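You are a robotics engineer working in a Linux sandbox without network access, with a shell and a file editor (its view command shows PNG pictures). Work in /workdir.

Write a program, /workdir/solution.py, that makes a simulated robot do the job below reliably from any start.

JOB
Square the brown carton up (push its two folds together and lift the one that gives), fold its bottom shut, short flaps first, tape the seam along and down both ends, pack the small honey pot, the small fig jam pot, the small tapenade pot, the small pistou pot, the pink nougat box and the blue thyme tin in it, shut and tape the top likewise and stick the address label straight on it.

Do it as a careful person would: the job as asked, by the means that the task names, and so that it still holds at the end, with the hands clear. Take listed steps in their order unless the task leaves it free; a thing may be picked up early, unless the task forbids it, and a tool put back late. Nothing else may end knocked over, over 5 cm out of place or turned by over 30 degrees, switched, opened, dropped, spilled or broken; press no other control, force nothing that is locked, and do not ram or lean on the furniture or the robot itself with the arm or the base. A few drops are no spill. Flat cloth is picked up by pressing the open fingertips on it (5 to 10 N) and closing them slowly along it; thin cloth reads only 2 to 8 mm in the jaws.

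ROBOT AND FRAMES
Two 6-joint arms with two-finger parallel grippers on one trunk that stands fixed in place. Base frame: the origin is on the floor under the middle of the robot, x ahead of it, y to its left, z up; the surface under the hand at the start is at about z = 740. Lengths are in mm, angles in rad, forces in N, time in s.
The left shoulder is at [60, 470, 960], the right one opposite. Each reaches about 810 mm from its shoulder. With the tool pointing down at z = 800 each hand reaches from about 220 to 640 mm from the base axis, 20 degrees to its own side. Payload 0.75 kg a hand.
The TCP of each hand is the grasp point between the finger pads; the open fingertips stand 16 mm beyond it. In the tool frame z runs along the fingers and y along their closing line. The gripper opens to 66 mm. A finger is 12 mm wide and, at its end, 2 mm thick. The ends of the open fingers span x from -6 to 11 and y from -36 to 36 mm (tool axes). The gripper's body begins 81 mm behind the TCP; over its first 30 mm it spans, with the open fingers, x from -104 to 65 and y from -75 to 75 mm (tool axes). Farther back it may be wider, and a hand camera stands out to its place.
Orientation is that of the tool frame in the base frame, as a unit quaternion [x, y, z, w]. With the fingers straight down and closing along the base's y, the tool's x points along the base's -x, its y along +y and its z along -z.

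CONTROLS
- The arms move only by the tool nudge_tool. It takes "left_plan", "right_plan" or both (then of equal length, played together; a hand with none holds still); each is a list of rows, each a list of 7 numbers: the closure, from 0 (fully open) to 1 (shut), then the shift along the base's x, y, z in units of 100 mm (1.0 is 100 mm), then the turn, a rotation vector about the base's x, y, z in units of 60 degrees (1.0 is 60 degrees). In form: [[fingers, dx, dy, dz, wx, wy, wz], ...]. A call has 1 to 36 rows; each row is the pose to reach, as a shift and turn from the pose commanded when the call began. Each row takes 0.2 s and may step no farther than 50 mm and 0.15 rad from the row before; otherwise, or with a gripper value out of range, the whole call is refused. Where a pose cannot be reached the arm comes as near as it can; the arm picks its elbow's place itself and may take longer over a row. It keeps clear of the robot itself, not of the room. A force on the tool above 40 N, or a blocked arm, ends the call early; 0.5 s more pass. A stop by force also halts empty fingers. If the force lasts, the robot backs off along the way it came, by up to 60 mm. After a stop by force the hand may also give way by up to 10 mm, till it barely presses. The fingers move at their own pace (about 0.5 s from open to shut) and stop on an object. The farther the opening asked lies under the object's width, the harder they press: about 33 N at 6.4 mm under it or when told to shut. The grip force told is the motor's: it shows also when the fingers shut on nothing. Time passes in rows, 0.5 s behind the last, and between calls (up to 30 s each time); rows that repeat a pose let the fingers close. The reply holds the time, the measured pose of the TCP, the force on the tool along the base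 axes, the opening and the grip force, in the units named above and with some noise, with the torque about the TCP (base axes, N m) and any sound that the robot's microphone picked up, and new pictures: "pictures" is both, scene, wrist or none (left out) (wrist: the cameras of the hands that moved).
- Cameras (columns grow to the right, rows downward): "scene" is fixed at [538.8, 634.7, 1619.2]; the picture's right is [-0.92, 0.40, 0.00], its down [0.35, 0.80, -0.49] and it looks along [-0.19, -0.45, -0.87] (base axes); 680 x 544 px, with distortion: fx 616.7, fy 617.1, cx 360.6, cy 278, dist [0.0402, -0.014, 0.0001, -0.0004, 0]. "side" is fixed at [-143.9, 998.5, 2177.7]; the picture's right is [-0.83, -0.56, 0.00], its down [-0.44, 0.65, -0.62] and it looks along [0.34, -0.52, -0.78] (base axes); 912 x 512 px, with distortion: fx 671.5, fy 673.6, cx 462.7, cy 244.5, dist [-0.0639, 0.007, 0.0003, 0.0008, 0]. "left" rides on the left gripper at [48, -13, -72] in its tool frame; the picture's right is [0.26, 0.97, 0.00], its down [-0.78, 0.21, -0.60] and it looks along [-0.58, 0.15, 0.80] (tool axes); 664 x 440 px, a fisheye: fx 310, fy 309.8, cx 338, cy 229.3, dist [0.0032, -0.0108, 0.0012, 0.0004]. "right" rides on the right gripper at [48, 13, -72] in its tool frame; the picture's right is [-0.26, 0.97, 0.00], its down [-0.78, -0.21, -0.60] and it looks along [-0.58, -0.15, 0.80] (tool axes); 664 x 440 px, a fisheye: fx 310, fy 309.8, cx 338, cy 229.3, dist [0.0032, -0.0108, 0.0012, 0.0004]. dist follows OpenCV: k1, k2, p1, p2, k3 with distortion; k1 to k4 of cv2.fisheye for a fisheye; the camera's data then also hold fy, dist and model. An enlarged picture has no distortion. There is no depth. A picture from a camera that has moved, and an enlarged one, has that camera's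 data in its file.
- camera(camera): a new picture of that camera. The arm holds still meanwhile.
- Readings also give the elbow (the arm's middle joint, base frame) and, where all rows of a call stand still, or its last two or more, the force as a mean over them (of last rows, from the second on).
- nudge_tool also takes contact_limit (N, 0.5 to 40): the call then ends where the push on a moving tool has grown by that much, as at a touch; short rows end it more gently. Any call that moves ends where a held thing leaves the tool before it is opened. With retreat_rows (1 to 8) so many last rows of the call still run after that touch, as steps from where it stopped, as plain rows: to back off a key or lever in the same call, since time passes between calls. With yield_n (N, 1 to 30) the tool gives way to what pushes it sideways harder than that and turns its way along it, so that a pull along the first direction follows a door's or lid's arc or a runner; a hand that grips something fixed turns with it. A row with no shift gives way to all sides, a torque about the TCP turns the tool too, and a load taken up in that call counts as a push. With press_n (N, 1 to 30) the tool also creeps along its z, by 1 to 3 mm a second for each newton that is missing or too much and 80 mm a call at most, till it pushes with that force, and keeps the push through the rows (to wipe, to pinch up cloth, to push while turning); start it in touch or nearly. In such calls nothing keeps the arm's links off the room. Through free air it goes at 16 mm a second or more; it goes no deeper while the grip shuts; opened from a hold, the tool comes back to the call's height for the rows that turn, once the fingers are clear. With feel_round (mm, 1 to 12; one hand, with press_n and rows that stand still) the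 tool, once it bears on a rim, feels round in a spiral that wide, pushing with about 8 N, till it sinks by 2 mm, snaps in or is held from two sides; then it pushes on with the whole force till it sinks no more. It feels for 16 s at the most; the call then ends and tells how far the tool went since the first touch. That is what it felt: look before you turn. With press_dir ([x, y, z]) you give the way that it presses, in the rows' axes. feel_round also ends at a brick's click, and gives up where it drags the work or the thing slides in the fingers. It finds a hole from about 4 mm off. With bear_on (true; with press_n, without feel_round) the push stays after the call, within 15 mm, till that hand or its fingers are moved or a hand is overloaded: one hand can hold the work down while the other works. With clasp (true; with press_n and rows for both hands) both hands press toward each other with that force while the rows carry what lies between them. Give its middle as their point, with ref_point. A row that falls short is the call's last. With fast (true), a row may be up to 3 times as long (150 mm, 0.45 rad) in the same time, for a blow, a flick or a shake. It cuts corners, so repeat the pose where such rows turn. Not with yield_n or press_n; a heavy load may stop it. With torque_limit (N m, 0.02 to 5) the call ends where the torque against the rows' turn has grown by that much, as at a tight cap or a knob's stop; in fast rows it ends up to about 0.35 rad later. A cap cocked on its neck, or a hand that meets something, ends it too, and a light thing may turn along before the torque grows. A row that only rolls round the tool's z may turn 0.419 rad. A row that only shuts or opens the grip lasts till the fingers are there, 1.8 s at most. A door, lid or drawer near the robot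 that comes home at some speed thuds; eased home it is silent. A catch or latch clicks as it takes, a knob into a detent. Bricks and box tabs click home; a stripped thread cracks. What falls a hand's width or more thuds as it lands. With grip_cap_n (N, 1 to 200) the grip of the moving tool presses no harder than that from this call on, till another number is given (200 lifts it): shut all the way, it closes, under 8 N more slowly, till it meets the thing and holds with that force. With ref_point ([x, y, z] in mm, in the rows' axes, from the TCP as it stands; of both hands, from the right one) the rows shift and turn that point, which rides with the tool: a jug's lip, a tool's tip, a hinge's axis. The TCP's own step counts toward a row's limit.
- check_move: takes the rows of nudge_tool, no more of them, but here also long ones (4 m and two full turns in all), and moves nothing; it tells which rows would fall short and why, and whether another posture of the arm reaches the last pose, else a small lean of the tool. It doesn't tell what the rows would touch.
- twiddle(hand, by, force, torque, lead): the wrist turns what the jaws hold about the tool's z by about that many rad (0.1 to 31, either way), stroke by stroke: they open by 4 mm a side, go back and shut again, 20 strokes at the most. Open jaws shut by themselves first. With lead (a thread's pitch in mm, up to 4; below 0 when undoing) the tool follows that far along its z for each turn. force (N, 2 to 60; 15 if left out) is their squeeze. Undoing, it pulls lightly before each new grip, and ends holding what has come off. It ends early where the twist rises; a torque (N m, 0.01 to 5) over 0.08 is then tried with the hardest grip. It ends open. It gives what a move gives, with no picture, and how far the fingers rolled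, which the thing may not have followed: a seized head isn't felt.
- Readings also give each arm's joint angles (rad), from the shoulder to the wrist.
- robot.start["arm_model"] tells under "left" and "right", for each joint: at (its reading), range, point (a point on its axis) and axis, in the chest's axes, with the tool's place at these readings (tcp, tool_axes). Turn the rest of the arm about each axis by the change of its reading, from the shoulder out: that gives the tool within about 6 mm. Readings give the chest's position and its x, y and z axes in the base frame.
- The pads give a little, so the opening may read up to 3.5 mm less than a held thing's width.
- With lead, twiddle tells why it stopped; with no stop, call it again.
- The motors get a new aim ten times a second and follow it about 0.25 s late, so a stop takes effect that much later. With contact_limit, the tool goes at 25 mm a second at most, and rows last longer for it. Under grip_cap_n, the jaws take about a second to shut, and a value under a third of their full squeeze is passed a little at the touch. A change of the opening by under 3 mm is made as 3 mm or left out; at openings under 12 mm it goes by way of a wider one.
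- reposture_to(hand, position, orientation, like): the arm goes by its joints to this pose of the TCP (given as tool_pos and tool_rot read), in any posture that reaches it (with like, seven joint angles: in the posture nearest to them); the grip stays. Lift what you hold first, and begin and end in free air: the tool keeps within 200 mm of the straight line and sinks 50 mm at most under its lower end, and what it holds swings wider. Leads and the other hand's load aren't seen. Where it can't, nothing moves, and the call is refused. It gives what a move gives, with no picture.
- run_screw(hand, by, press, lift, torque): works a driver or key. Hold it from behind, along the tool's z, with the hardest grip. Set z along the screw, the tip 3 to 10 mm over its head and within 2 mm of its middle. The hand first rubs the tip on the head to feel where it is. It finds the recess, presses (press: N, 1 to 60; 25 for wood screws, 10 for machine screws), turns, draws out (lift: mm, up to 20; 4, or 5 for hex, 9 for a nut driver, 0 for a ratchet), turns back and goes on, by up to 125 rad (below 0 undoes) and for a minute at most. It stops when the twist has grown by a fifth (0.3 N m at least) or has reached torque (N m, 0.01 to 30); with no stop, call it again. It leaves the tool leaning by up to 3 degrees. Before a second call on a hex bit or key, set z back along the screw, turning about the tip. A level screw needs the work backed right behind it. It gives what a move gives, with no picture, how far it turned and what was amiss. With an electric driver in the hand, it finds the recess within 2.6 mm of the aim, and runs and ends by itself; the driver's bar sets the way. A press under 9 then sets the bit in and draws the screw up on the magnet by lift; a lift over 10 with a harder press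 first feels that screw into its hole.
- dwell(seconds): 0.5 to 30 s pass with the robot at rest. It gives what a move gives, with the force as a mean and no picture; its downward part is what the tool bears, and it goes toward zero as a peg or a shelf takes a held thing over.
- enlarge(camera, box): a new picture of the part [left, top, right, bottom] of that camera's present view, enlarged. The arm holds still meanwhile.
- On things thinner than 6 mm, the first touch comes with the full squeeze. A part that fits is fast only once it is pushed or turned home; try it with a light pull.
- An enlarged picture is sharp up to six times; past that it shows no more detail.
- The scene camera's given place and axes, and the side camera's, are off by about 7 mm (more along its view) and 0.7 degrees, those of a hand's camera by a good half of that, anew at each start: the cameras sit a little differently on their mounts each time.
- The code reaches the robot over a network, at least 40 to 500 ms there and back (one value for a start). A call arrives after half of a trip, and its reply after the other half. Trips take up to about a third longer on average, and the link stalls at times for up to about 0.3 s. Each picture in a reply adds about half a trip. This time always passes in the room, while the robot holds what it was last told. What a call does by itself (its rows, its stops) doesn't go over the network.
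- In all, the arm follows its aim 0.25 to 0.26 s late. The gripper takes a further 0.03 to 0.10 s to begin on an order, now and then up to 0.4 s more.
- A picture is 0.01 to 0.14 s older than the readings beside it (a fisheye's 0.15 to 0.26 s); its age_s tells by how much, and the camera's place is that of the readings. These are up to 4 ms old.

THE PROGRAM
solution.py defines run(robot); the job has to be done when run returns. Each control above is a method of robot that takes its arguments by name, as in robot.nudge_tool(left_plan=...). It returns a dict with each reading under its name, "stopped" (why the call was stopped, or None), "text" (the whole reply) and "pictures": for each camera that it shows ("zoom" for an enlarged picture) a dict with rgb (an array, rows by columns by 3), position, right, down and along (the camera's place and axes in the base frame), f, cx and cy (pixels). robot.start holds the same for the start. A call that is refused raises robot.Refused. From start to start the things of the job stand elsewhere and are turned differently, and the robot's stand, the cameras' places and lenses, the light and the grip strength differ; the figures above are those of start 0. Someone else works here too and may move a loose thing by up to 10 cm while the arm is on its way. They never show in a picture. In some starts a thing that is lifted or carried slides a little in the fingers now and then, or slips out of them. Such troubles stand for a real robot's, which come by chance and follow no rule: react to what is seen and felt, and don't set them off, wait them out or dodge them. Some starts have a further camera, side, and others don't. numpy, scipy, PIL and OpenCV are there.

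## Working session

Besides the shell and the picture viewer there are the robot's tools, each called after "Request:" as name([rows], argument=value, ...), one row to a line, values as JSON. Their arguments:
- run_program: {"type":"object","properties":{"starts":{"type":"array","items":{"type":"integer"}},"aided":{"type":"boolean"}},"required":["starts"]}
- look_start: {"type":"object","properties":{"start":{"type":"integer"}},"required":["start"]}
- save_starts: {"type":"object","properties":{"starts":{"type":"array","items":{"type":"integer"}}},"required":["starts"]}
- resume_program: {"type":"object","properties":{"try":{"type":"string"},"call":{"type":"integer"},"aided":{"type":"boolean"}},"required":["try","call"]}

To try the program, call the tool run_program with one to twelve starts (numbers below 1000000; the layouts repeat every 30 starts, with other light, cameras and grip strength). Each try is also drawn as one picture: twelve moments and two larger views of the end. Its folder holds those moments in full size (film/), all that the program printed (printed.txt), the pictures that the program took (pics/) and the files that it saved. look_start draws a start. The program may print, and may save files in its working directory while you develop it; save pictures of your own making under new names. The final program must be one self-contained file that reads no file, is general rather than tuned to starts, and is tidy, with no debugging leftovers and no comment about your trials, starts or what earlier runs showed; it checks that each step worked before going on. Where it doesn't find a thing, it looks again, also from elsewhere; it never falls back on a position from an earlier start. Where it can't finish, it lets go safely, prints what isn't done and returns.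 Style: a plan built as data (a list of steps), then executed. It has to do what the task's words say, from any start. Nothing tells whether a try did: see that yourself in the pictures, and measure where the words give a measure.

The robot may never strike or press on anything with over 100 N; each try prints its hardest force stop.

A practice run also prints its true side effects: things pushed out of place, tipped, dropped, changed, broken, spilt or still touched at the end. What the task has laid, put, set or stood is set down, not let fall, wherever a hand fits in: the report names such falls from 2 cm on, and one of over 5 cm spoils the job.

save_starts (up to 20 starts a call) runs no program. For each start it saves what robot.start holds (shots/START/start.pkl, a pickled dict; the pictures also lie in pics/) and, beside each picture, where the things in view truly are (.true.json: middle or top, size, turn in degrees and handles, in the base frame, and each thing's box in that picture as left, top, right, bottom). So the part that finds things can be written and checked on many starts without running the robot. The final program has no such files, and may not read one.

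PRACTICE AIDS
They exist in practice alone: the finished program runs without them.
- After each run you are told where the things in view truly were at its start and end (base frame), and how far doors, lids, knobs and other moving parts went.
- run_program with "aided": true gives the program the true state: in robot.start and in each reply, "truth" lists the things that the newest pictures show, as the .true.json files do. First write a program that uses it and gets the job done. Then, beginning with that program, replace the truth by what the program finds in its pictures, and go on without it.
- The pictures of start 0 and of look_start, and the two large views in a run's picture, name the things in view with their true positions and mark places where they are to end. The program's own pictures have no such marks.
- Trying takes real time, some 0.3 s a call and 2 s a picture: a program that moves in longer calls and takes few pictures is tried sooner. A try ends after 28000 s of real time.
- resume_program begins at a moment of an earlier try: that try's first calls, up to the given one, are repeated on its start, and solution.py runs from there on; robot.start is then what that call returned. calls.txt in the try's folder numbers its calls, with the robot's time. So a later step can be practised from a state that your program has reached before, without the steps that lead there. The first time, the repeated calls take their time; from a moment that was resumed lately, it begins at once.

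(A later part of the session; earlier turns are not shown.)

View /workdir/v/a.png

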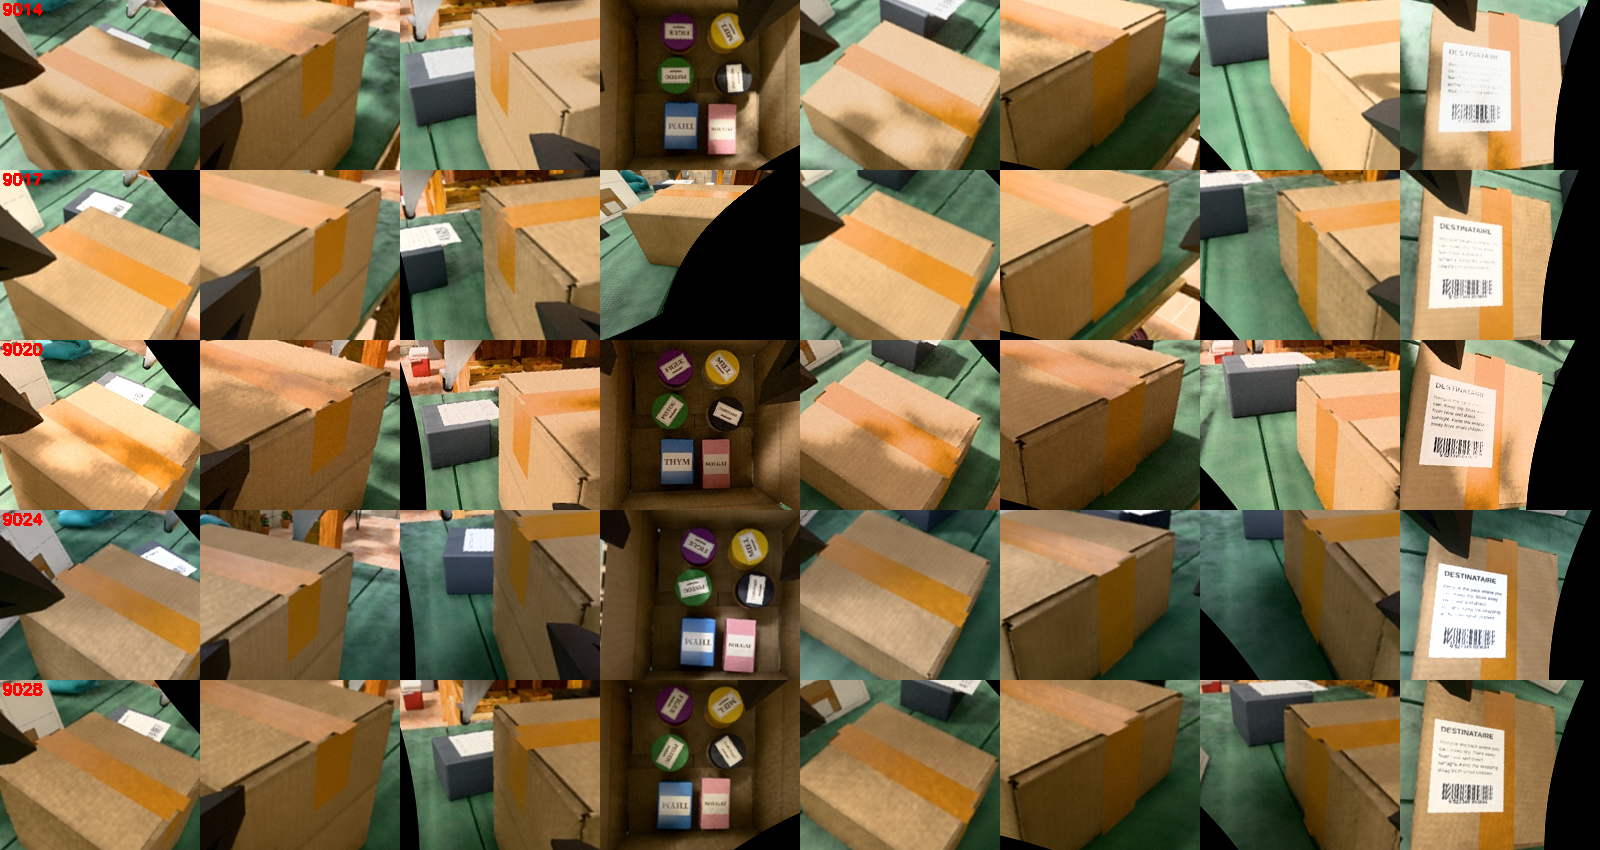

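```bash
cd /workdir; for f in a_geo c_rig; do diff old/lib101/$f.py lib/$f.py; done; head -14 solution.py; python3 - <<'P'
import ast,re,collections
src=open('solution.py').read(); t=ast.parse(src); words=collections.Counter(re.findall(r'[A-Za-z_]\w*',src)); names=set()
for n in ast.walk(t):
    if isinstance(n,(ast.FunctionDef,ast.ClassDef)): names.add(n.name)
    if isinstance(n,ast.Name) and isinstance(n.ctx,ast.Store): names.add(n.id)
    if isinstance(n,ast.alias): names.add(n.asname or n.name)
    if isinstance(n,ast.arg): names.add(n.arg)
print('used once:',[n for n in names if words[n]==1])
print('max line',max(map(len,src.split('\n'))), [w for w in ('truth','pickle','open(','trial','start 0','debug','TODO') if w in src], src.count('print('))
P
```

```text
6a7
> from contextlib import suppress
11d11
< from scipy.optimize import least_squares
57c57
<     def ease(self, hand, poses, but=()):
---
>     def ease(self, hand, poses, but=(), also=()):
64c64
<         room = arm.room(Q, self.obstacles(but=('table', *but)), 66 * (1 - poses[0][2])).min()
---
>         room = arm.room(Q, [*self.obstacles(but=('table', *but)), *also], 66 * (1 - poses[0][2])).min()
"""Squares, folds, tapes, packs and labels a carton with two soft arms.

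The hands' cameras first use the flat carton to calibrate the arms. The steps in PLAN then run in order; each one looks
before it acts, checks its result, and is tried again if it fails.
"""
import copy
from contextlib import suppress
from itertools import product

import cv2
import numpy as np
from scipy.sparse.csgraph import dijkstra
from scipy.spatial.transform import Rotation

used once: []
max line 160 [] 4
```

Request:
run_program(starts=[10021,10023,10024,10026,10027,10028,10030,10032,10033,10035])

```text
start 10021: the program ran to its end; ended at 1203 s after 577 calls; force stops 0; side effects: none; picture: runs/117_start10021/film.png
truly, at the start (base frame, mm): brown carton middle [405.0, 110.0, 742.0], turned -94.0 degrees; small honey pot middle [563.0, 401.0, 769.0], turned -116.0 degrees; brown carton inside top [365.0, 113.0, 838.0], turned -94.0 degrees; small fig jam pot middle [525.0, 321.0, 769.0], turned -116.0 degrees; small tapenade pot middle [489.0, 436.0, 769.0], turned -116.0 degrees; small pistou pot middle [451.0, 357.0, 769.0], turned -116.0 degrees; pink nougat box middle [416.0, 472.0, 762.0], turned -116.0 degrees; blue thyme tin middle [377.0, 393.0, 765.0], turned -116.0 degrees; address label middle [487.0, -258.0, 815.0], turned -93.0 degrees; brown carton back wall middle [391.0, -79.0, 752.0], turned to 178.0 degrees (shut 90.0, open 0.0); brown carton back bottom flap middle [297.0, -72.0, 752.0], turned to 0.0 degrees (shut 90.0, open 0.0); brown carton right wall middle [390.0, -89.0, 745.0], turned to 2.0 degrees (shut 90.0, open 0.0); brown carton right bottom flap middle [300.0, -83.0, 745.0], turned to -0.0 degrees (shut 90.0, open 0.0); brown carton left wall middle [405.0, 121.0, 749.0], turned to 2.0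 degrees (shut 90.0, open 0.0); brown carton left bottom flap middle [316.0, 127.0, 749.0], turned to 0.0 degrees (shut 90.0, open 0.0); brown carton front bottom flap middle [311.0, 117.0, 742.0], turned to 0.0 degrees (shut 90.0, open 0.0)
truly, at the end (base frame, mm): brown carton middle [399.0, 70.0, 787.0], turned 2.0 degrees; small honey pot middle [474.0, -61.0, 768.0], turned 125.0 degrees; brown carton inside top [402.0, -26.0, 748.0], turned 2.0 degrees; small fig jam pot middle [473.0, 9.0, 768.0], turned -75.0 degrees; small tapenade pot middle [416.0, -69.0, 768.0], turned -130.0 degrees; small pistou pot middle [415.0, 10.0, 768.0], turned -94.0 degrees; pink nougat box middle [347.0, -55.0, 761.0], turned -88.0 degrees; blue thyme tin middle [344.0, -3.0, 764.0], turned -89.0 degrees; address label middle [408.0, 10.0, 835.0], turned -88.0 degrees; red tape gun middle [443.0, -398.0, 769.0], turned 1.0 degrees; label feeder middle [515.0, -259.0, 777.0], turned -93.0 degrees; preserves board middle [470.0, 397.0, 744.0], turned -116.0 degrees; brown carton back wall middle [411.0, -123.0, 787.0], turned to 92.0 degrees (shut 90.0, open 0.0); brown carton back top flap middle [410.0, -75.0, 833.0], turned to 90.1 degrees (shut 90.0, open 0.0); brown carton left top flap middle [347.0, -26.0, 829.0], turned to 90.0 degrees (shut 90.0, open 0.0); brown carton front top flap middle [401.0, 22.0, 833.0], turned to 90.2 degrees (shut 90.0, open 0.0)
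truly, parts that move: brown carton back wall turns from 90 (shut) to 0 (open) degrees: 178 at the start, 45 to 178 on the way, 92 at the end; brown carton back bottom flap turns from 90 (shut) to 0 (open) degrees: 0 at the start, 0 to 90.3 on the way, 90 at the end; brown carton right wall turns from 90 (shut) to 0 (open) degrees: 2 at the start, 2 to 135 on the way, 88 at the end; brown carton right bottom flap turns from 90 (shut) to 0 (open) degrees: -0 at the start, -0 to 124 on the way, 89.8 at the end; brown carton left wall turns from 90 (shut) to 0 (open) degrees: 2 at the start, 2 to 135 on the way, 88 at the end; brown carton left bottom flap turns from 90 (shut) to 0 (open) degrees: 0 at the start, 0 to 123.1 on the way, 89.8 at the end; brown carton front bottom flap turns from 90 (shut) to 0 (open) degrees: 0 at the start, -0.9 to 90.4 on the way, 90 at the end; brown carton back top flap turns from 90 (shut) to 0 (open) degrees: 0 at the start, -0.3 to 90.3 on the way, 90.1 at the end
The carton is packed, taped and labelled.

start 10023: the program ran to its end; ended at 1147 s after 587 calls; force stops 0; side effects: none; picture: runs/117_start10023/film.png
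truly, at the start (base frame, mm): brown carton middle [440.0, 125.0, 742.0], turned -90.0 degrees; small honey pot middle [395.0, 328.0, 769.0], turned -179.0 degrees; brown carton inside top [400.0, 125.0, 838.0], turned -90.0 degrees; small fig jam pot middle [307.0, 326.0, 769.0], turned -179.0 degrees; small tapenade pot middle [393.0, 410.0, 769.0], turned -179.0 degrees; small pistou pot middle [305.0, 408.0, 769.0], turned -179.0 degrees; pink nougat box middle [392.0, 492.0, 762.0], turned -179.0 degrees; blue thyme tin middle [304.0, 490.0, 765.0], turned -179.0 degrees; address label middle [492.0, -265.0, 815.0], turned -90.0 degrees; brown carton left bottom flap middle [350.0, 135.0, 749.0], turned to 0.0 degrees (shut 90.0, open 0.0); brown carton front bottom flap middle [346.0, 125.0, 742.0], turned to 0.0 degrees (shut 90.0, open 0.0); brown carton back bottom flap middle [346.0, -65.0, 752.0], turned to 0.0 degrees (shut 90.0, open 0.0); brown carton right bottom flap middle [350.0, -75.0, 745.0], turned to -0.0 degrees (shut 90.0, open 0.0); brown carton left wall middle [440.0, 135.0, 749.0], turned to 2.0 degrees (shut 90.0, open 0.0); brown carton back wall middle [440.0, -65.0, 752.0], turned to 178.0 degrees (shut 90.0, open 0.0); preserves board middle [349.0, 409.0, 744.0], turned -179.0 degrees
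truly, at the end (base frame, mm): brown carton middle [399.0, 69.0, 787.0], turned 1.0 degrees; small honey pot middle [472.0, -63.0, 768.0], turned 1.0 degrees; brown carton inside top [400.0, -27.0, 748.0], turned 1.0 degrees; small fig jam pot middle [472.0, 3.0, 768.0], turned 163.0 degrees; small tapenade pot middle [410.0, -70.0, 768.0], turned -151.0 degrees; small pistou pot middle [411.0, 7.0, 768.0], turned 161.0 degrees; pink nougat box middle [341.0, -59.0, 761.0], turned -91.0 degrees; blue thyme tin middle [339.0, -1.0, 764.0], turned 88.0 degrees; address label middle [404.0, 10.0, 835.0], turned -90.0 degrees; preserves board middle [349.0, 409.0, 744.0], turned -179.0 degrees; red tape gun middle [442.0, -398.0, 769.0], turned 1.0 degrees; label feeder middle [520.0, -265.0, 777.0], turned -90.0 degrees; brown carton back wall middle [406.0, -124.0, 787.0], turned to 91.4 degrees (shut 90.0, open 0.0); brown carton back top flap middle [406.0, -76.0, 833.0], turned to 90.1 degrees (shut 90.0, open 0.0); brown carton left top flap middle [344.0, -27.0, 829.0], turned to 90.0 degrees (shut 90.0, open 0.0); brown carton front top flap middle [400.0, 21.0, 833.0], turned to 90.2 degrees (shut 90.0, open 0.0)
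truly, parts that move: brown carton left bottom flap turns from 90 (shut) to 0 (open) degrees: 0 at the start, 0 to 125.2 on the way, 89.8 at the end; brown carton front bottom flap turns from 90 (shut) to 0 (open) degrees: 0 at the start, -1.2 to 90.4 on the way, 90 at the end; brown carton back bottom flap turns from 90 (shut) to 0 (open) degrees: 0 at the start, 0 to 90.3 on the way, 90 at the end; brown carton right bottom flap turns from 90 (shut) to 0 (open) degrees: -0 at the start, -0 to 123.5 on the way, 89.8 at the end; brown carton left wall turns from 90 (shut) to 0 (open) degrees: 2 at the start, 2 to 135 on the way, 88.6 at the end; brown carton back wall turns from 90 (shut) to 0 (open) degrees: 178 at the start, 45 to 178 on the way, 91.4 at the end; brown carton back top flap turns from 90 (shut) to 0 (open) degrees: 0 at the start, -0.7 to 90.3 on the way, 90.1 at the end; brown carton left top flap turns from 90 (shut) to 0 (open) degrees: 0 at the start, 0 to 107.4 on the way, 90 at the end
Could not pack the fig jam pot: a move was stopped: stopped in row 5 (left hand): the held thing left the tool; the commanded pose is now the measured one.
The carton is packed, taped and labelled.

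start 10024: the program ran to its end; ended at 1168 s after 561 calls; force stops 0; side effects: none; picture: runs/117_start10024/film.png
truly, at the start (base frame, mm): brown carton middle [483.0, 119.0, 742.0], turned -99.0 degrees; small honey pot middle [391.0, 309.0, 769.0], turned 137.0 degrees; brown carton inside top [444.0, 125.0, 838.0], turned -99.0 degrees; small fig jam pot middle [326.0, 368.0, 769.0], turned 137.0 degrees; small tapenade pot middle [446.0, 369.0, 769.0], turned 137.0 degrees; small pistou pot middle [382.0, 429.0, 769.0], turned 137.0 degrees; pink nougat box middle [502.0, 429.0, 762.0], turned 137.0 degrees; blue thyme tin middle [437.0, 489.0, 765.0], turned 137.0 degrees; address label middle [521.0, -252.0, 815.0], turned -97.0 degrees; brown carton back bottom flap middle [362.0, -55.0, 752.0], turned to 0.0 degrees (shut 90.0, open 0.0); brown carton left bottom flap middle [395.0, 142.0, 749.0], turned to 0.0 degrees (shut 90.0, open 0.0); brown carton front bottom flap middle [390.0, 133.0, 742.0], turned to 0.0 degrees (shut 90.0, open 0.0); brown carton back wall middle [455.0, -69.0, 752.0], turned to 178.0 degrees (shut 90.0, open 0.0); preserves board middle [414.0, 399.0, 744.0], turned 137.0 degrees; brown carton left wall middle [484.0, 129.0, 749.0], turned to 2.0 degrees (shut 90.0, open 0.0); brown carton back top flap middle [547.0, -83.0, 752.0], turned to 0.0 degrees (shut 90.0, open 0.0)
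truly, at the end (base frame, mm): brown carton middle [397.0, 71.0, 787.0], turned 1.0 degrees; small honey pot middle [472.0, -56.0, 768.0], turned -42.0 degrees; brown carton inside top [400.0, -26.0, 748.0], turned 1.0 degrees; small fig jam pot middle [471.0, 10.0, 768.0], turned 119.0 degrees; small tapenade pot middle [414.0, -63.0, 768.0], turned -129.0 degrees; small pistou pot middle [413.0, 14.0, 768.0], turned 139.0 degrees; pink nougat box middle [342.0, -59.0, 761.0], turned -87.0 degrees; blue thyme tin middle [341.0, 1.0, 764.0], turned 92.0 degrees; address label middle [403.0, 12.0, 835.0], turned -89.0 degrees; red tape gun middle [420.0, -404.0, 769.0], turned 3.0 degrees; preserves board middle [414.0, 399.0, 744.0], turned 137.0 degrees; brown carton back wall middle [408.0, -123.0, 787.0], turned to 92.0 degrees (shut 90.0, open 0.0); label feeder middle [549.0, -256.0, 777.0], turned -97.0 degrees; brown carton back top flap middle [407.0, -75.0, 833.0], turned to 90.1 degrees (shut 90.0, open 0.0); brown carton left top flap middle [344.0, -26.0, 829.0], turned to 90.0 degrees (shut 90.0, open 0.0); brown carton front top flap middle [398.0, 22.0, 833.0], turned to 90.2 degrees (shut 90.0, open 0.0)
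truly, parts that move: brown carton back bottom flap turns from 90 (shut) to 0 (open) degrees: 0 at the start, -0.1 to 90.3 on the way, 90 at the end; brown carton left bottom flap turns from 90 (shut) to 0 (open) degrees: 0 at the start, 0 to 125.1 on the way, 89.8 at the end; brown carton front bottom flap turns from 90 (shut) to 0 (open) degrees: 0 at the start, -1.6 to 90.4 on the way, 90 at the end; brown carton back wall turns from 90 (shut) to 0 (open) degrees: 178 at the start, 45 to 178 on the way, 92 at the end; brown carton left wall turns from 90 (shut) to 0 (open) degrees: 2 at the start, 2 to 135 on the way, 88 at the end; brown carton back top flap turns from 90 (shut) to 0 (open) degrees: 0 at the start, -0.5 to 90.3 on the way, 90.1 at the end; brown carton right top flap turns from 90 (shut) to 0 (open) degrees: -0 at the start, -0 to 109.7 on the way, 90 at the end; brown carton left top flap turns from 90 (shut) to 0 (open) degrees: 0 at the start, 0 to 106.4 on the way, 90 at the end
The carton is packed, taped and labelled.

start 10026: the program ran to its end; ended at 1128 s after 563 calls; force stops 0; side effects: none; picture: runs/117_start10026/film.png
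truly, at the start (base frame, mm): brown carton middle [490.0, 125.0, 742.0], turned -90.0 degrees; small honey pot middle [493.0, 508.0, 769.0], turned -55.0 degrees; brown carton inside top [450.0, 125.0, 838.0], turned -90.0 degrees; small fig jam pot middle [544.0, 436.0, 769.0], turned -55.0 degrees; small tapenade pot middle [427.0, 461.0, 769.0], turned -55.0 degrees; small pistou pot middle [477.0, 389.0, 769.0], turned -55.0 degrees; pink nougat box middle [360.0, 414.0, 762.0], turned -55.0 degrees; blue thyme tin middle [411.0, 342.0, 765.0], turned -55.0 degrees; address label middle [542.0, -265.0, 815.0], turned -90.0 degrees; brown carton back bottom flap middle [396.0, -65.0, 752.0], turned to 0.0 degrees (shut 90.0, open 0.0); brown carton right bottom flap middle [400.0, -75.0, 745.0], turned to -0.0 degrees (shut 90.0, open 0.0); brown carton front bottom flap middle [396.0, 125.0, 742.0], turned to 0.0 degrees (shut 90.0, open 0.0); brown carton left bottom flap middle [400.0, 135.0, 749.0], turned to 0.0 degrees (shut 90.0, open 0.0); brown carton back wall middle [490.0, -65.0, 752.0], turned to 178.0 degrees (shut 90.0, open 0.0); brown carton right wall middle [490.0, -75.0, 745.0], turned to 2.0 degrees (shut 90.0, open 0.0); brown carton left wall middle [490.0, 135.0, 749.0], turned to 2.0 degrees (shut 90.0, open 0.0)
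truly, at the end (base frame, mm): brown carton middle [400.0, 66.0, 787.0], turned 0.0 degrees; small honey pot middle [471.0, -66.0, 768.0], turned -115.0 degrees; brown carton inside top [401.0, -31.0, 748.0], turned 0.0 degrees; small fig jam pot middle [468.0, 3.0, 768.0], turned -54.0 degrees; small tapenade pot middle [413.0, -72.0, 768.0], turned -5.0 degrees; small pistou pot middle [413.0, 6.0, 768.0], turned -54.0 degrees; pink nougat box middle [339.0, -62.0, 761.0], turned -91.0 degrees; blue thyme tin middle [341.0, -5.0, 764.0], turned -91.0 degrees; address label middle [401.0, 9.0, 835.0], turned -89.0 degrees; preserves board middle [452.0, 425.0, 744.0], turned -55.0 degrees; red tape gun middle [494.0, -397.0, 769.0], turned 1.0 degrees; brown carton back wall middle [406.0, -128.0, 787.0], turned to 91.5 degrees (shut 90.0, open 0.0); brown carton back top flap middle [406.0, -79.0, 833.0], turned to 90.1 degrees (shut 90.0, open 0.0); label feeder middle [570.0, -265.0, 777.0], turned -90.0 degrees; brown carton left top flap middle [345.0, -30.0, 829.0], turned to 90.0 degrees (shut 90.0, open 0.0); brown carton front top flap middle [401.0, 18.0, 833.0], turned to 90.2 degrees (shut 90.0, open 0.0)
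truly, parts that move: brown carton back bottom flap turns from 90 (shut) to 0 (open) degrees: 0 at the start, -0.1 to 90.3 on the way, 90 at the end; brown carton right bottom flap turns from 90 (shut) to 0 (open) degrees: -0 at the start, -0 to 123.7 on the way, 89.8 at the end; brown carton front bottom flap turns from 90 (shut) to 0 (open) degrees: 0 at the start, -2.1 to 90.4 on the way, 90 at the end; brown carton left bottom flap turns from 90 (shut) to 0 (open) degrees: 0 at the start, 0 to 125.4 on the way, 89.8 at the end; brown carton back wall turns from 90 (shut) to 0 (open) degrees: 178 at the start, 45 to 178 on the way, 91.5 at the end; brown carton right wall turns from 90 (shut) to 0 (open) degrees: 2 at the start, 2 to 135 on the way, 88.5 at the end; brown carton left wall turns from 90 (shut) to 0 (open) degrees: 2 at the start, 2 to 135 on the way, 88.5 at the end; brown carton back top flap turns from 90 (shut) to 0 (open) degrees: 0 at the start, -0.2 to 90.3 on the way, 90.1 at the end
The carton is packed, taped and labelled.

start 10027: the program ran to its end; ended at 1065 s after 562 calls; force stops 0; side effects: none; picture: runs/117_start10027/film.png
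truly, at the start (base frame, mm): brown carton middle [390.0, 75.0, 742.0], turned -90.0 degrees; small honey pot middle [499.0, 408.0, 769.0], turned -88.0 degrees; brown carton inside top [350.0, 75.0, 838.0], turned -90.0 degrees; small fig jam pot middle [503.0, 320.0, 769.0], turned -88.0 degrees; small tapenade pot middle [418.0, 405.0, 769.0], turned -88.0 degrees; small pistou pot middle [421.0, 317.0, 769.0], turned -88.0 degrees; pink nougat box middle [336.0, 402.0, 762.0], turned -88.0 degrees; blue thyme tin middle [339.0, 314.0, 765.0], turned -88.0 degrees; address label middle [442.0, -315.0, 815.0], turned -90.0 degrees; preserves board middle [419.0, 361.0, 744.0], turned -88.0 degrees; brown carton left wall middle [390.0, 85.0, 749.0], turned to 2.0 degrees (shut 90.0, open 0.0); brown carton left bottom flap middle [300.0, 85.0, 749.0], turned to 0.0 degrees (shut 90.0, open 0.0); brown carton back wall middle [390.0, -115.0, 752.0], turned to 178.0 degrees (shut 90.0, open 0.0); brown carton back bottom flap middle [296.0, -115.0, 752.0], turned to 0.0 degrees (shut 90.0, open 0.0); brown carton front bottom flap middle [296.0, 75.0, 742.0], turned to 0.0 degrees (shut 90.0, open 0.0); brown carton left top flap middle [480.0, 85.0, 749.0], turned to 0.0 degrees (shut 90.0, open 0.0)
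truly, at the end (base frame, mm): brown carton middle [397.0, 62.0, 787.0], turned 0.0 degrees; small honey pot middle [466.0, -82.0, 768.0], turned 125.0 degrees; brown carton inside top [398.0, -34.0, 748.0], turned 0.0 degrees; small fig jam pot middle [469.0, 2.0, 768.0], turned -66.0 degrees; small tapenade pot middle [407.0, -77.0, 768.0], turned -103.0 degrees; pink nougat box middle [343.0, -61.0, 761.0], turned -89.0 degrees; address label middle [398.0, 6.0, 835.0], turned -89.0 degrees; label feeder middle [470.0, -315.0, 777.0], turned -90.0 degrees; red tape gun middle [386.0, -448.0, 769.0], turned 1.0 degrees; preserves board middle [419.0, 361.0, 744.0], turned -88.0 degrees; brown carton back wall middle [405.0, -131.0, 787.0], turned to 92.0 degrees (shut 90.0, open 0.0); brown carton back top flap middle [404.0, -83.0, 833.0], turned to 90.1 degrees (shut 90.0, open 0.0); brown carton left top flap middle [342.0, -33.0, 829.0], turned to 90.0 degrees (shut 90.0, open 0.0); brown carton front top flap middle [397.0, 14.0, 833.0], turned to 90.2 degrees (shut 90.0, open 0.0); brown carton back bottom flap middle [404.0, -83.0, 742.0], turned to 90.0 degrees (shut 90.0, open 0.0); brown carton right top flap middle [460.0, -36.0, 829.0], turned to 90.0 degrees (shut 90.0, open 0.0)
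truly, parts that move: brown carton left wall turns from 90 (shut) to 0 (open) degrees: 2 at the start, 2 to 135 on the way, 88 at the end; brown carton left bottom flap turns from 90 (shut) to 0 (open) degrees: 0 at the start, 0 to 124.8 on the way, 89.8 at the end; brown carton back wall turns from 90 (shut) to 0 (open) degrees: 178 at the start, 45 to 178 on the way, 92 at the end; brown carton back bottom flap turns from 90 (shut) to 0 (open) degrees: 0 at the start, -0.1 to 90.3 on the way, 90 at the end; brown carton front bottom flap turns from 90 (shut) to 0 (open) degrees: 0 at the start, -1.9 to 90.3 on the way, 90 at the end; brown carton left top flap turns from 90 (shut) to 0 (open) degrees: 0 at the start, 0 to 107.1 on the way, 90 at the end; brown carton back top flap turns from 90 (shut) to 0 (open) degrees: 0 at the start, -0.2 to 90.3 on the way, 90.1 at the end; brown carton right top flap turns from 90 (shut) to 0 (open) degrees: -0 at the start, -0 to 109.9 on the way, 90 at the end
The carton is packed, taped and labelled.

start 10028: the program ran to its end; ended at 1064 s after 570 calls; force stops 0; side effects: none; picture: runs/117_start10028/film.png
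truly, at the start (base frame, mm): brown carton middle [490.0, 125.0, 742.0], turned -90.0 degrees; small honey pot middle [397.0, 388.0, 769.0], turned 97.0 degrees; brown carton inside top [450.0, 125.0, 838.0], turned -90.0 degrees; small fig jam pot middle [386.0, 475.0, 769.0], turned 97.0 degrees; small tapenade pot middle [479.0, 398.0, 769.0], turned 97.0 degrees; small pistou pot middle [468.0, 485.0, 769.0], turned 97.0 degrees; pink nougat box middle [560.0, 408.0, 762.0], turned 97.0 degrees; blue thyme tin middle [549.0, 496.0, 765.0], turned 97.0 degrees; address label middle [542.0, -265.0, 815.0], turned -90.0 degrees; brown carton left bottom flap middle [400.0, 135.0, 749.0], turned to 0.0 degrees (shut 90.0, open 0.0); brown carton front bottom flap middle [396.0, 125.0, 742.0], turned to 0.0 degrees (shut 90.0, open 0.0); brown carton back bottom flap middle [396.0, -65.0, 752.0], turned to 0.0 degrees (shut 90.0, open 0.0); brown carton right bottom flap middle [400.0, -75.0, 745.0], turned to -0.0 degrees (shut 90.0, open 0.0); brown carton left wall middle [490.0, 135.0, 749.0], turned to 2.0 degrees (shut 90.0, open 0.0); brown carton back wall middle [490.0, -65.0, 752.0], turned to 178.0 degrees (shut 90.0, open 0.0); brown carton right wall middle [490.0, -75.0, 745.0], turned to 2.0 degrees (shut 90.0, open 0.0)
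truly, at the end (base frame, mm): brown carton middle [402.0, 59.0, 787.0], turned 1.0 degrees; small honey pot middle [480.0, -72.0, 768.0], turned 18.0 degrees; brown carton inside top [403.0, -38.0, 748.0], turned 1.0 degrees; small fig jam pot middle [475.0, -6.0, 768.0], turned 78.0 degrees; small tapenade pot middle [416.0, -74.0, 768.0], turned -150.0 degrees; small pistou pot middle [416.0, -2.0, 768.0], turned 99.0 degrees; pink nougat box middle [343.0, -68.0, 761.0], turned -89.0 degrees; blue thyme tin middle [346.0, -10.0, 764.0], turned 91.0 degrees; address label middle [404.0, 0.0, 835.0], turned -89.0 degrees; red tape gun middle [493.0, -397.0, 769.0], turned 1.0 degrees; preserves board middle [473.0, 442.0, 744.0], turned 97.0 degrees; brown carton back wall middle [411.0, -135.0, 787.0], turned to 92.0 degrees (shut 90.0, open 0.0); brown carton back top flap middle [410.0, -87.0, 833.0], turned to 90.2 degrees (shut 90.0, open 0.0); label feeder middle [570.0, -265.0, 777.0], turned -90.0 degrees; brown carton left top flap middle [348.0, -37.0, 829.0], turned to 90.0 degrees (shut 90.0, open 0.0); brown carton right top flap middle [465.0, -39.0, 829.0], turned to 90.0 degrees (shut 90.0, open 0.0)
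truly, parts that move: brown carton left bottom flap turns from 90 (shut) to 0 (open) degrees: 0 at the start, 0 to 124.8 on the way, 89.8 at the end; brown carton front bottom flap turns from 90 (shut) to 0 (open) degrees: 0 at the start, -0.9 to 90.3 on the way, 90 at the end; brown carton back bottom flap turns from 90 (shut) to 0 (open) degrees: 0 at the start, -0.1 to 90.3 on the way, 90 at the end; brown carton right bottom flap turns from 90 (shut) to 0 (open) degrees: -0 at the start, -0 to 124.2 on the way, 89.8 at the end; brown carton left wall turns from 90 (shut) to 0 (open) degrees: 2 at the start, 2 to 135 on the way, 88 at the end; brown carton back wall turns from 90 (shut) to 0 (open) degrees: 178 at the start, 45 to 178 on the way, 92 at the end; brown carton right wall turns from 90 (shut) to 0 (open) degrees: 2 at the start, 2 to 135 on the way, 88 at the end; brown carton back top flap turns from 90 (shut) to 0 (open) degrees: 0 at the start, -0.7 to 90.3 on the way, 90.2 at the end
The carton is packed, taped and labelled.

start 10030: the program ran to its end; ended at 1128 s after 565 calls; force stops 0; side effects: none; picture: runs/117_start10030/film.png
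truly, at the start (base frame, mm): brown carton middle [381.0, 119.0, 742.0], turned -99.0 degrees; small honey pot middle [317.0, 321.0, 769.0], turned 115.0 degrees; brown carton inside top [342.0, 126.0, 838.0], turned -99.0 degrees; small fig jam pot middle [280.0, 401.0, 769.0], turned 115.0 degrees; small tapenade pot middle [391.0, 356.0, 769.0], turned 115.0 degrees; small pistou pot middle [354.0, 436.0, 769.0], turned 115.0 degrees; pink nougat box middle [466.0, 391.0, 762.0], turned 115.0 degrees; blue thyme tin middle [428.0, 470.0, 765.0], turned 115.0 degrees; address label middle [440.0, -253.0, 815.0], turned -88.0 degrees; brown carton back bottom flap middle [257.0, -53.0, 752.0], turned to 0.0 degrees (shut 90.0, open 0.0); brown carton back wall middle [350.0, -68.0, 752.0], turned to 178.0 degrees (shut 90.0, open 0.0); preserves board middle [373.0, 396.0, 744.0], turned 115.0 degrees; brown carton left bottom flap middle [294.0, 144.0, 749.0], turned to 0.0 degrees (shut 90.0, open 0.0); brown carton front bottom flap middle [289.0, 135.0, 742.0], turned to 0.0 degrees (shut 90.0, open 0.0); brown carton left wall middle [383.0, 129.0, 749.0], turned to 2.0 degrees (shut 90.0, open 0.0); brown carton back top flap middle [443.0, -83.0, 752.0], turned to 0.0 degrees (shut 90.0, open 0.0)
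truly, at the end (base frame, mm): brown carton middle [407.0, 66.0, 787.0], turned 0.0 degrees; small honey pot middle [480.0, -66.0, 768.0], turned 35.0 degrees; brown carton inside top [408.0, -31.0, 748.0], turned 0.0 degrees; small fig jam pot middle [479.0, 1.0, 768.0], turned -47.0 degrees; small tapenade pot middle [423.0, -76.0, 768.0], turned 5.0 degrees; small pistou pot middle [424.0, 6.0, 768.0], turned 97.0 degrees; pink nougat box middle [348.0, -59.0, 761.0], turned -90.0 degrees; blue thyme tin middle [352.0, -5.0, 764.0], turned 90.0 degrees; address label middle [409.0, 9.0, 835.0], turned -90.0 degrees; red tape gun middle [371.0, -403.0, 769.0], turned -4.0 degrees; preserves board middle [372.0, 396.0, 744.0], turned 115.0 degrees; label feeder middle [468.0, -252.0, 777.0], turned -88.0 degrees; brown carton back wall middle [415.0, -127.0, 787.0], turned to 91.9 degrees (shut 90.0, open 0.0); brown carton back top flap middle [414.0, -79.0, 833.0], turned to 90.2 degrees (shut 90.0, open 0.0); brown carton left top flap middle [352.0, -29.0, 829.0], turned to 90.0 degrees (shut 90.0, open 0.0); brown carton front top flap middle [408.0, 18.0, 833.0], turned to 90.2 degrees (shut 90.0, open 0.0)
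truly, parts that move: brown carton back bottom flap turns from 90 (shut) to 0 (open) degrees: 0 at the start, -1.4 to 90.3 on the way, 90 at the end; brown carton back wall turns from 90 (shut) to 0 (open) degrees: 178 at the start, 45 to 178 on the way, 91.9 at the end; brown carton left bottom flap turns from 90 (shut) to 0 (open) degrees: 0 at the start, 0 to 124.1 on the way, 89.8 at the end; brown carton front bottom flap turns from 90 (shut) to 0 (open) degrees: 0 at the start, -2.1 to 90.3 on the way, 90 at the end; brown carton left wall turns from 90 (shut) to 0 (open) degrees: 2 at the start, 2 to 135 on the way, 88.1 at the end; brown carton back top flap turns from 90 (shut) to 0 (open) degrees: 0 at the start, -0.7 to 90.3 on the way, 90.2 at the end; brown carton right top flap turns from 90 (shut) to 0 (open) degrees: -0 at the start, -0 to 110.1 on the way, 90 at the end; brown carton left top flap turns from 90 (shut) to 0 (open) degrees: 0 at the start, -0.1 to 105.8 on the way, 90 at the end
The carton is packed, taped and labelled.

start 10032: the program ran to its end; ended at 1140 s after 603 calls; force stops 1, the hardest at 40 N; side effects: none; picture: runs/117_start10032/film.png
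truly, at the start (base frame, mm): brown carton middle [407.0, 124.0, 742.0], turned -80.0 degrees; small honey pot middle [304.0, 417.0, 769.0], turned 68.0 degrees; brown carton inside top [368.0, 117.0, 838.0], turned -80.0 degrees; small fig jam pot middle [337.0, 498.0, 769.0], turned 68.0 degrees; small tapenade pot middle [380.0, 386.0, 769.0], turned 68.0 degrees; small pistou pot middle [413.0, 468.0, 769.0], turned 68.0 degrees; pink nougat box middle [456.0, 356.0, 762.0], turned 68.0 degrees; blue thyme tin middle [489.0, 437.0, 765.0], turned 68.0 degrees; address label middle [446.0, -258.0, 815.0], turned -87.0 degrees; brown carton back bottom flap middle [347.0, -80.0, 752.0], turned to 0.0 degrees (shut 90.0, open 0.0); brown carton left bottom flap middle [317.0, 118.0, 749.0], turned to 0.0 degrees (shut 90.0, open 0.0); brown carton right bottom flap middle [353.0, -89.0, 745.0], turned to -0.0 degrees (shut 90.0, open 0.0); brown carton front bottom flap middle [315.0, 107.0, 742.0], turned to 0.0 degrees (shut 90.0, open 0.0); brown carton back wall middle [440.0, -63.0, 752.0], turned to 178.0 degrees (shut 90.0, open 0.0); brown carton left wall middle [405.0, 134.0, 749.0], turned to 2.0 degrees (shut 90.0, open 0.0); brown carton back top flap middle [532.0, -47.0, 752.0], turned to 0.0 degrees (shut 90.0, open 0.0)
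truly, at the end (base frame, mm): brown carton middle [396.0, 64.0, 787.0], turned 1.0 degrees; small honey pot middle [473.0, -65.0, 768.0], turned -92.0 degrees; brown carton inside top [399.0, -33.0, 748.0], turned 1.0 degrees; small fig jam pot middle [469.0, -1.0, 768.0], turned -49.0 degrees; small tapenade pot middle [410.0, -71.0, 768.0], turned -163.0 degrees; small pistou pot middle [410.0, 6.0, 768.0], turned 90.0 degrees; pink nougat box middle [342.0, -64.0, 761.0], turned 90.0 degrees; blue thyme tin middle [344.0, -7.0, 764.0], turned 91.0 degrees; address label middle [401.0, 4.0, 835.0], turned -89.0 degrees; red tape gun middle [387.0, -406.0, 769.0], turned 3.0 degrees; label feeder middle [474.0, -256.0, 777.0], turned -87.0 degrees; preserves board middle [397.0, 427.0, 744.0], turned 68.0 degrees; brown carton back wall middle [407.0, -130.0, 787.0], turned to 92.0 degrees (shut 90.0, open 0.0); brown carton back top flap middle [406.0, -81.0, 833.0], turned to 90.1 degrees (shut 90.0, open 0.0); brown carton left top flap middle [343.0, -33.0, 829.0], turned to 90.0 degrees (shut 90.0, open 0.0); brown carton front top flap middle [397.0, 16.0, 833.0], turned to 90.2 degrees (shut 90.0, open 0.0)
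truly, parts that move: brown carton back bottom flap turns from 90 (shut) to 0 (open) degrees: 0 at the start, -0.1 to 90.3 on the way, 90 at the end; brown carton left bottom flap turns from 90 (shut) to 0 (open) degrees: 0 at the start, 0 to 124.3 on the way, 89.8 at the end; brown carton right bottom flap turns from 90 (shut) to 0 (open) degrees: -0 at the start, -0 to 122.9 on the way, 89.8 at the end; brown carton front bottom flap turns from 90 (shut) to 0 (open) degrees: 0 at the start, -2 to 90.3 on the way, 90 at the end; brown carton back wall turns from 90 (shut) to 0 (open) degrees: 178 at the start, 45 to 178 on the way, 92 at the end; brown carton left wall turns from 90 (shut) to 0 (open) degrees: 2 at the start, 2 to 135 on the way, 88 at the end; brown carton back top flap turns from 90 (shut) to 0 (open) degrees: 0 at the start, -0.3 to 90.3 on the way, 90.1 at the end; brown carton left top flap turns from 90 (shut) to 0 (open) degrees: 0 at the start, 0 to 104.9 on the way, 90 at the end
Could not pack the thyme tin: the thyme tin is not where it was.
Could not put the tape gun back: a move was stopped: stopped in row 24 (right hand): the force on the tool passed its limit at 40 N (the readings are from after the stop); the commanded pose is now the measured one.
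The carton is packed, taped and labelled.

start 10033: the program ran to its end; ended at 1118 s after 495 calls; force stops 0; side effects: none; picture: runs/117_start10033/film.png
truly, at the start (base frame, mm): brown carton middle [440.0, 125.0, 742.0], turned -90.0 degrees; small honey pot middle [346.0, 492.0, 769.0], turned -14.0 degrees; brown carton inside top [400.0, 125.0, 838.0], turned -90.0 degrees; small fig jam pot middle [432.0, 471.0, 769.0], turned -14.0 degrees; small tapenade pot middle [326.0, 413.0, 769.0], turned -14.0 degrees; small pistou pot middle [412.0, 391.0, 769.0], turned -14.0 degrees; pink nougat box middle [307.0, 333.0, 762.0], turned -14.0 degrees; blue thyme tin middle [392.0, 312.0, 765.0], turned -14.0 degrees; address label middle [492.0, -265.0, 815.0], turned -90.0 degrees; brown carton back bottom flap middle [346.0, -65.0, 752.0], turned to 0.0 degrees (shut 90.0, open 0.0); brown carton right bottom flap middle [350.0, -75.0, 745.0], turned to -0.0 degrees (shut 90.0, open 0.0); brown carton left bottom flap middle [350.0, 135.0, 749.0], turned to 0.0 degrees (shut 90.0, open 0.0); brown carton front bottom flap middle [346.0, 125.0, 742.0], turned to 0.0 degrees (shut 90.0, open 0.0); preserves board middle [369.0, 402.0, 744.0], turned -14.0 degrees; brown carton back wall middle [440.0, -65.0, 752.0], turned to 178.0 degrees (shut 90.0, open 0.0); brown carton right wall middle [440.0, -75.0, 745.0], turned to 2.0 degrees (shut 90.0, open 0.0)
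truly, at the end (base frame, mm): brown carton middle [396.0, 173.0, 787.0], turned 0.0 degrees; small honey pot middle [467.0, 44.0, 768.0], turned -136.0 degrees; brown carton inside top [396.0, 76.0, 748.0], turned 0.0 degrees; small fig jam pot middle [467.0, 107.0, 768.0], turned -54.0 degrees; small tapenade pot middle [408.0, 38.0, 768.0], turned -8.0 degrees; small pistou pot middle [408.0, 114.0, 768.0], turned -32.0 degrees; pink nougat box middle [328.0, 214.0, 760.0], turned -26.0 degrees; blue thyme tin middle [398.0, 313.0, 765.0], turned -9.0 degrees; address label middle [492.0, -265.0, 815.0], turned -90.0 degrees; brown carton front top flap middle [396.0, 172.0, 881.0], turned to 1.1 degrees (shut 90.0, open 0.0); preserves board middle [369.0, 402.0, 744.0], turned -14.0 degrees; red tape gun middle [441.0, -397.0, 769.0], turned 1.0 degrees; label feeder middle [520.0, -265.0, 777.0], turned -90.0 degrees; brown carton left top flap middle [292.0, 76.0, 877.0], turned to -0.1 degrees (shut 90.0, open 0.0); brown carton right top flap middle [505.0, 77.0, 877.0], turned to 1.1 degrees (shut 90.0, open 0.0); brown carton front bottom flap middle [396.0, 125.0, 742.0], turned to 90.1 degrees (shut 90.0, open 0.0)
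truly, parts that move: brown carton back bottom flap turns from 90 (shut) to 0 (open) degrees: 0 at the start, -0.1 to 90.3 on the way, 90.1 at the end; brown carton right bottom flap turns from 90 (shut) to 0 (open) degrees: -0 at the start, -0 to 124.2 on the way, 89.8 at the end; brown carton left bottom flap turns from 90 (shut) to 0 (open) degrees: 0 at the start, 0 to 124.3 on the way, 89.9 at the end; brown carton front bottom flap turns from 90 (shut) to 0 (open) degrees: 0 at the start, -2.1 to 90.3 on the way, 90.1 at the end; brown carton back wall turns from 90 (shut) to 0 (open) degrees: 178 at the start, 45 to 178 on the way, 91.8 at the end; brown carton right wall turns from 90 (shut) to 0 (open) degrees: 2 at the start, 2 to 135 on the way, 88.2 at the end; brown carton back top flap turns from 90 (shut) to 0 (open) degrees: 0 at the start, -0.6 to 0.4 on the way, 0.4 at the end; brown carton left wall turns from 90 (shut) to 0 (open) degrees: 2 at the start, 2 to 135 on the way, 88.2 at the end
Could not pack the nougat box: a move was stopped: stopped in row 10 (left hand): the held thing left the tool; the commanded pose is now the measured one.
Could not pack the nougat box: a move was stopped: out of reach.
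Could not pack the nougat box: a move was stopped: out of reach.
Could not pack the nougat box: a move was stopped: out of reach.
Could not pack the nougat box: a move was stopped: out of reach.
Not done: pack the nougat box; pack the thyme tin; push it back if it has been shifted; bend the left top flap out of the way; fold the short top flaps; push the carton toward the tape gun; fold the long top flaps; take the tape gun; tape the top; put the tape gun back; stick the label on; take the hands away

start 10035: the program ran to its end; ended at 1045 s after 572 calls; force stops 0; side effects: none; picture: runs/117_start10035/film.png
truly, at the start (base frame, mm): brown carton middle [433.0, 112.0, 742.0], turned -98.0 degrees; small honey pot middle [388.0, 350.0, 769.0], turned 101.0 degrees; brown carton inside top [394.0, 118.0, 838.0], turned -98.0 degrees; small fig jam pot middle [372.0, 436.0, 769.0], turned 101.0 degrees; small tapenade pot middle [469.0, 365.0, 769.0], turned 101.0 degrees; small pistou pot middle [453.0, 451.0, 769.0], turned 101.0 degrees; pink nougat box middle [550.0, 380.0, 762.0], turned 101.0 degrees; blue thyme tin middle [534.0, 466.0, 765.0], turned 101.0 degrees; address label middle [492.0, -265.0, 815.0], turned -90.0 degrees; brown carton back bottom flap middle [313.0, -62.0, 752.0], turned to 0.0 degrees (shut 90.0, open 0.0); brown carton back wall middle [406.0, -76.0, 752.0], turned to 178.0 degrees (shut 90.0, open 0.0); brown carton left bottom flap middle [346.0, 135.0, 749.0], turned to 0.0 degrees (shut 90.0, open 0.0); brown carton front bottom flap middle [340.0, 126.0, 742.0], turned to 0.0 degrees (shut 90.0, open 0.0); brown carton left wall middle [435.0, 122.0, 749.0], turned to 2.0 degrees (shut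 90.0, open 0.0); brown carton back top flap middle [499.0, -89.0, 752.0], turned to 0.0 degrees (shut 90.0, open 0.0); brown carton right top flap middle [494.0, -98.0, 745.0], turned to -0.0 degrees (shut 90.0, open 0.0)
truly, at the end (base frame, mm): brown carton middle [403.0, 68.0, 787.0], turned 0.0 degrees; small honey pot middle [480.0, -65.0, 768.0], turned 41.0 degrees; brown carton inside top [403.0, -29.0, 748.0], turned 0.0 degrees; small fig jam pot middle [474.0, 3.0, 768.0], turned 82.0 degrees; small tapenade pot middle [414.0, -70.0, 768.0], turned 8.0 degrees; small pistou pot middle [416.0, 7.0, 768.0], turned 102.0 degrees; pink nougat box middle [343.0, -59.0, 761.0], turned -89.0 degrees; blue thyme tin middle [347.0, -2.0, 764.0], turned 90.0 degrees; address label middle [405.0, 9.0, 835.0], turned -89.0 degrees; red tape gun middle [462.0, -400.0, 769.0], turned 2.0 degrees; preserves board middle [461.0, 408.0, 744.0], turned 100.0 degrees; label feeder middle [520.0, -265.0, 777.0], turned -90.0 degrees; brown carton back wall middle [410.0, -126.0, 787.0], turned to 91.8 degrees (shut 90.0, open 0.0); brown carton back top flap middle [409.0, -77.0, 833.0], turned to 90.1 degrees (shut 90.0, open 0.0); brown carton left top flap middle [348.0, -28.0, 829.0], turned to 90.0 degrees (shut 90.0, open 0.0); brown carton front top flap middle [403.0, 20.0, 833.0], turned to 90.2 degrees (shut 90.0, open 0.0)
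truly, parts that move: brown carton back bottom flap turns from 90 (shut) to 0 (open) degrees: 0 at the start, -1.5 to 90.3 on the way, 90 at the end; brown carton back wall turns from 90 (shut) to 0 (open) degrees: 178 at the start, 45 to 178 on the way, 91.8 at the end; brown carton left bottom flap turns from 90 (shut) to 0 (open) degrees: 0 at the start, 0 to 125.4 on the way, 89.8 at the end; brown carton front bottom flap turns from 90 (shut) to 0 (open) degrees: 0 at the start, -1.9 to 90.3 on the way, 90 at the end; brown carton left wall turns from 90 (shut) to 0 (open) degrees: 2 at the start, 2 to 135 on the way, 88.2 at the end; brown carton back top flap turns from 90 (shut) to 0 (open) degrees: 0 at the start, -0.6 to 90.3 on the way, 90.1 at the end; brown carton right top flap turns from 90 (shut) to 0 (open) degrees: -0 at the start, -0 to 110 on the way, 90 at the end; brown carton left top flap turns from 90 (shut) to 0 (open) degrees: 0 at the start, 0 to 106 on the way, 90 at the end
The carton is packed, taped and labelled.
```

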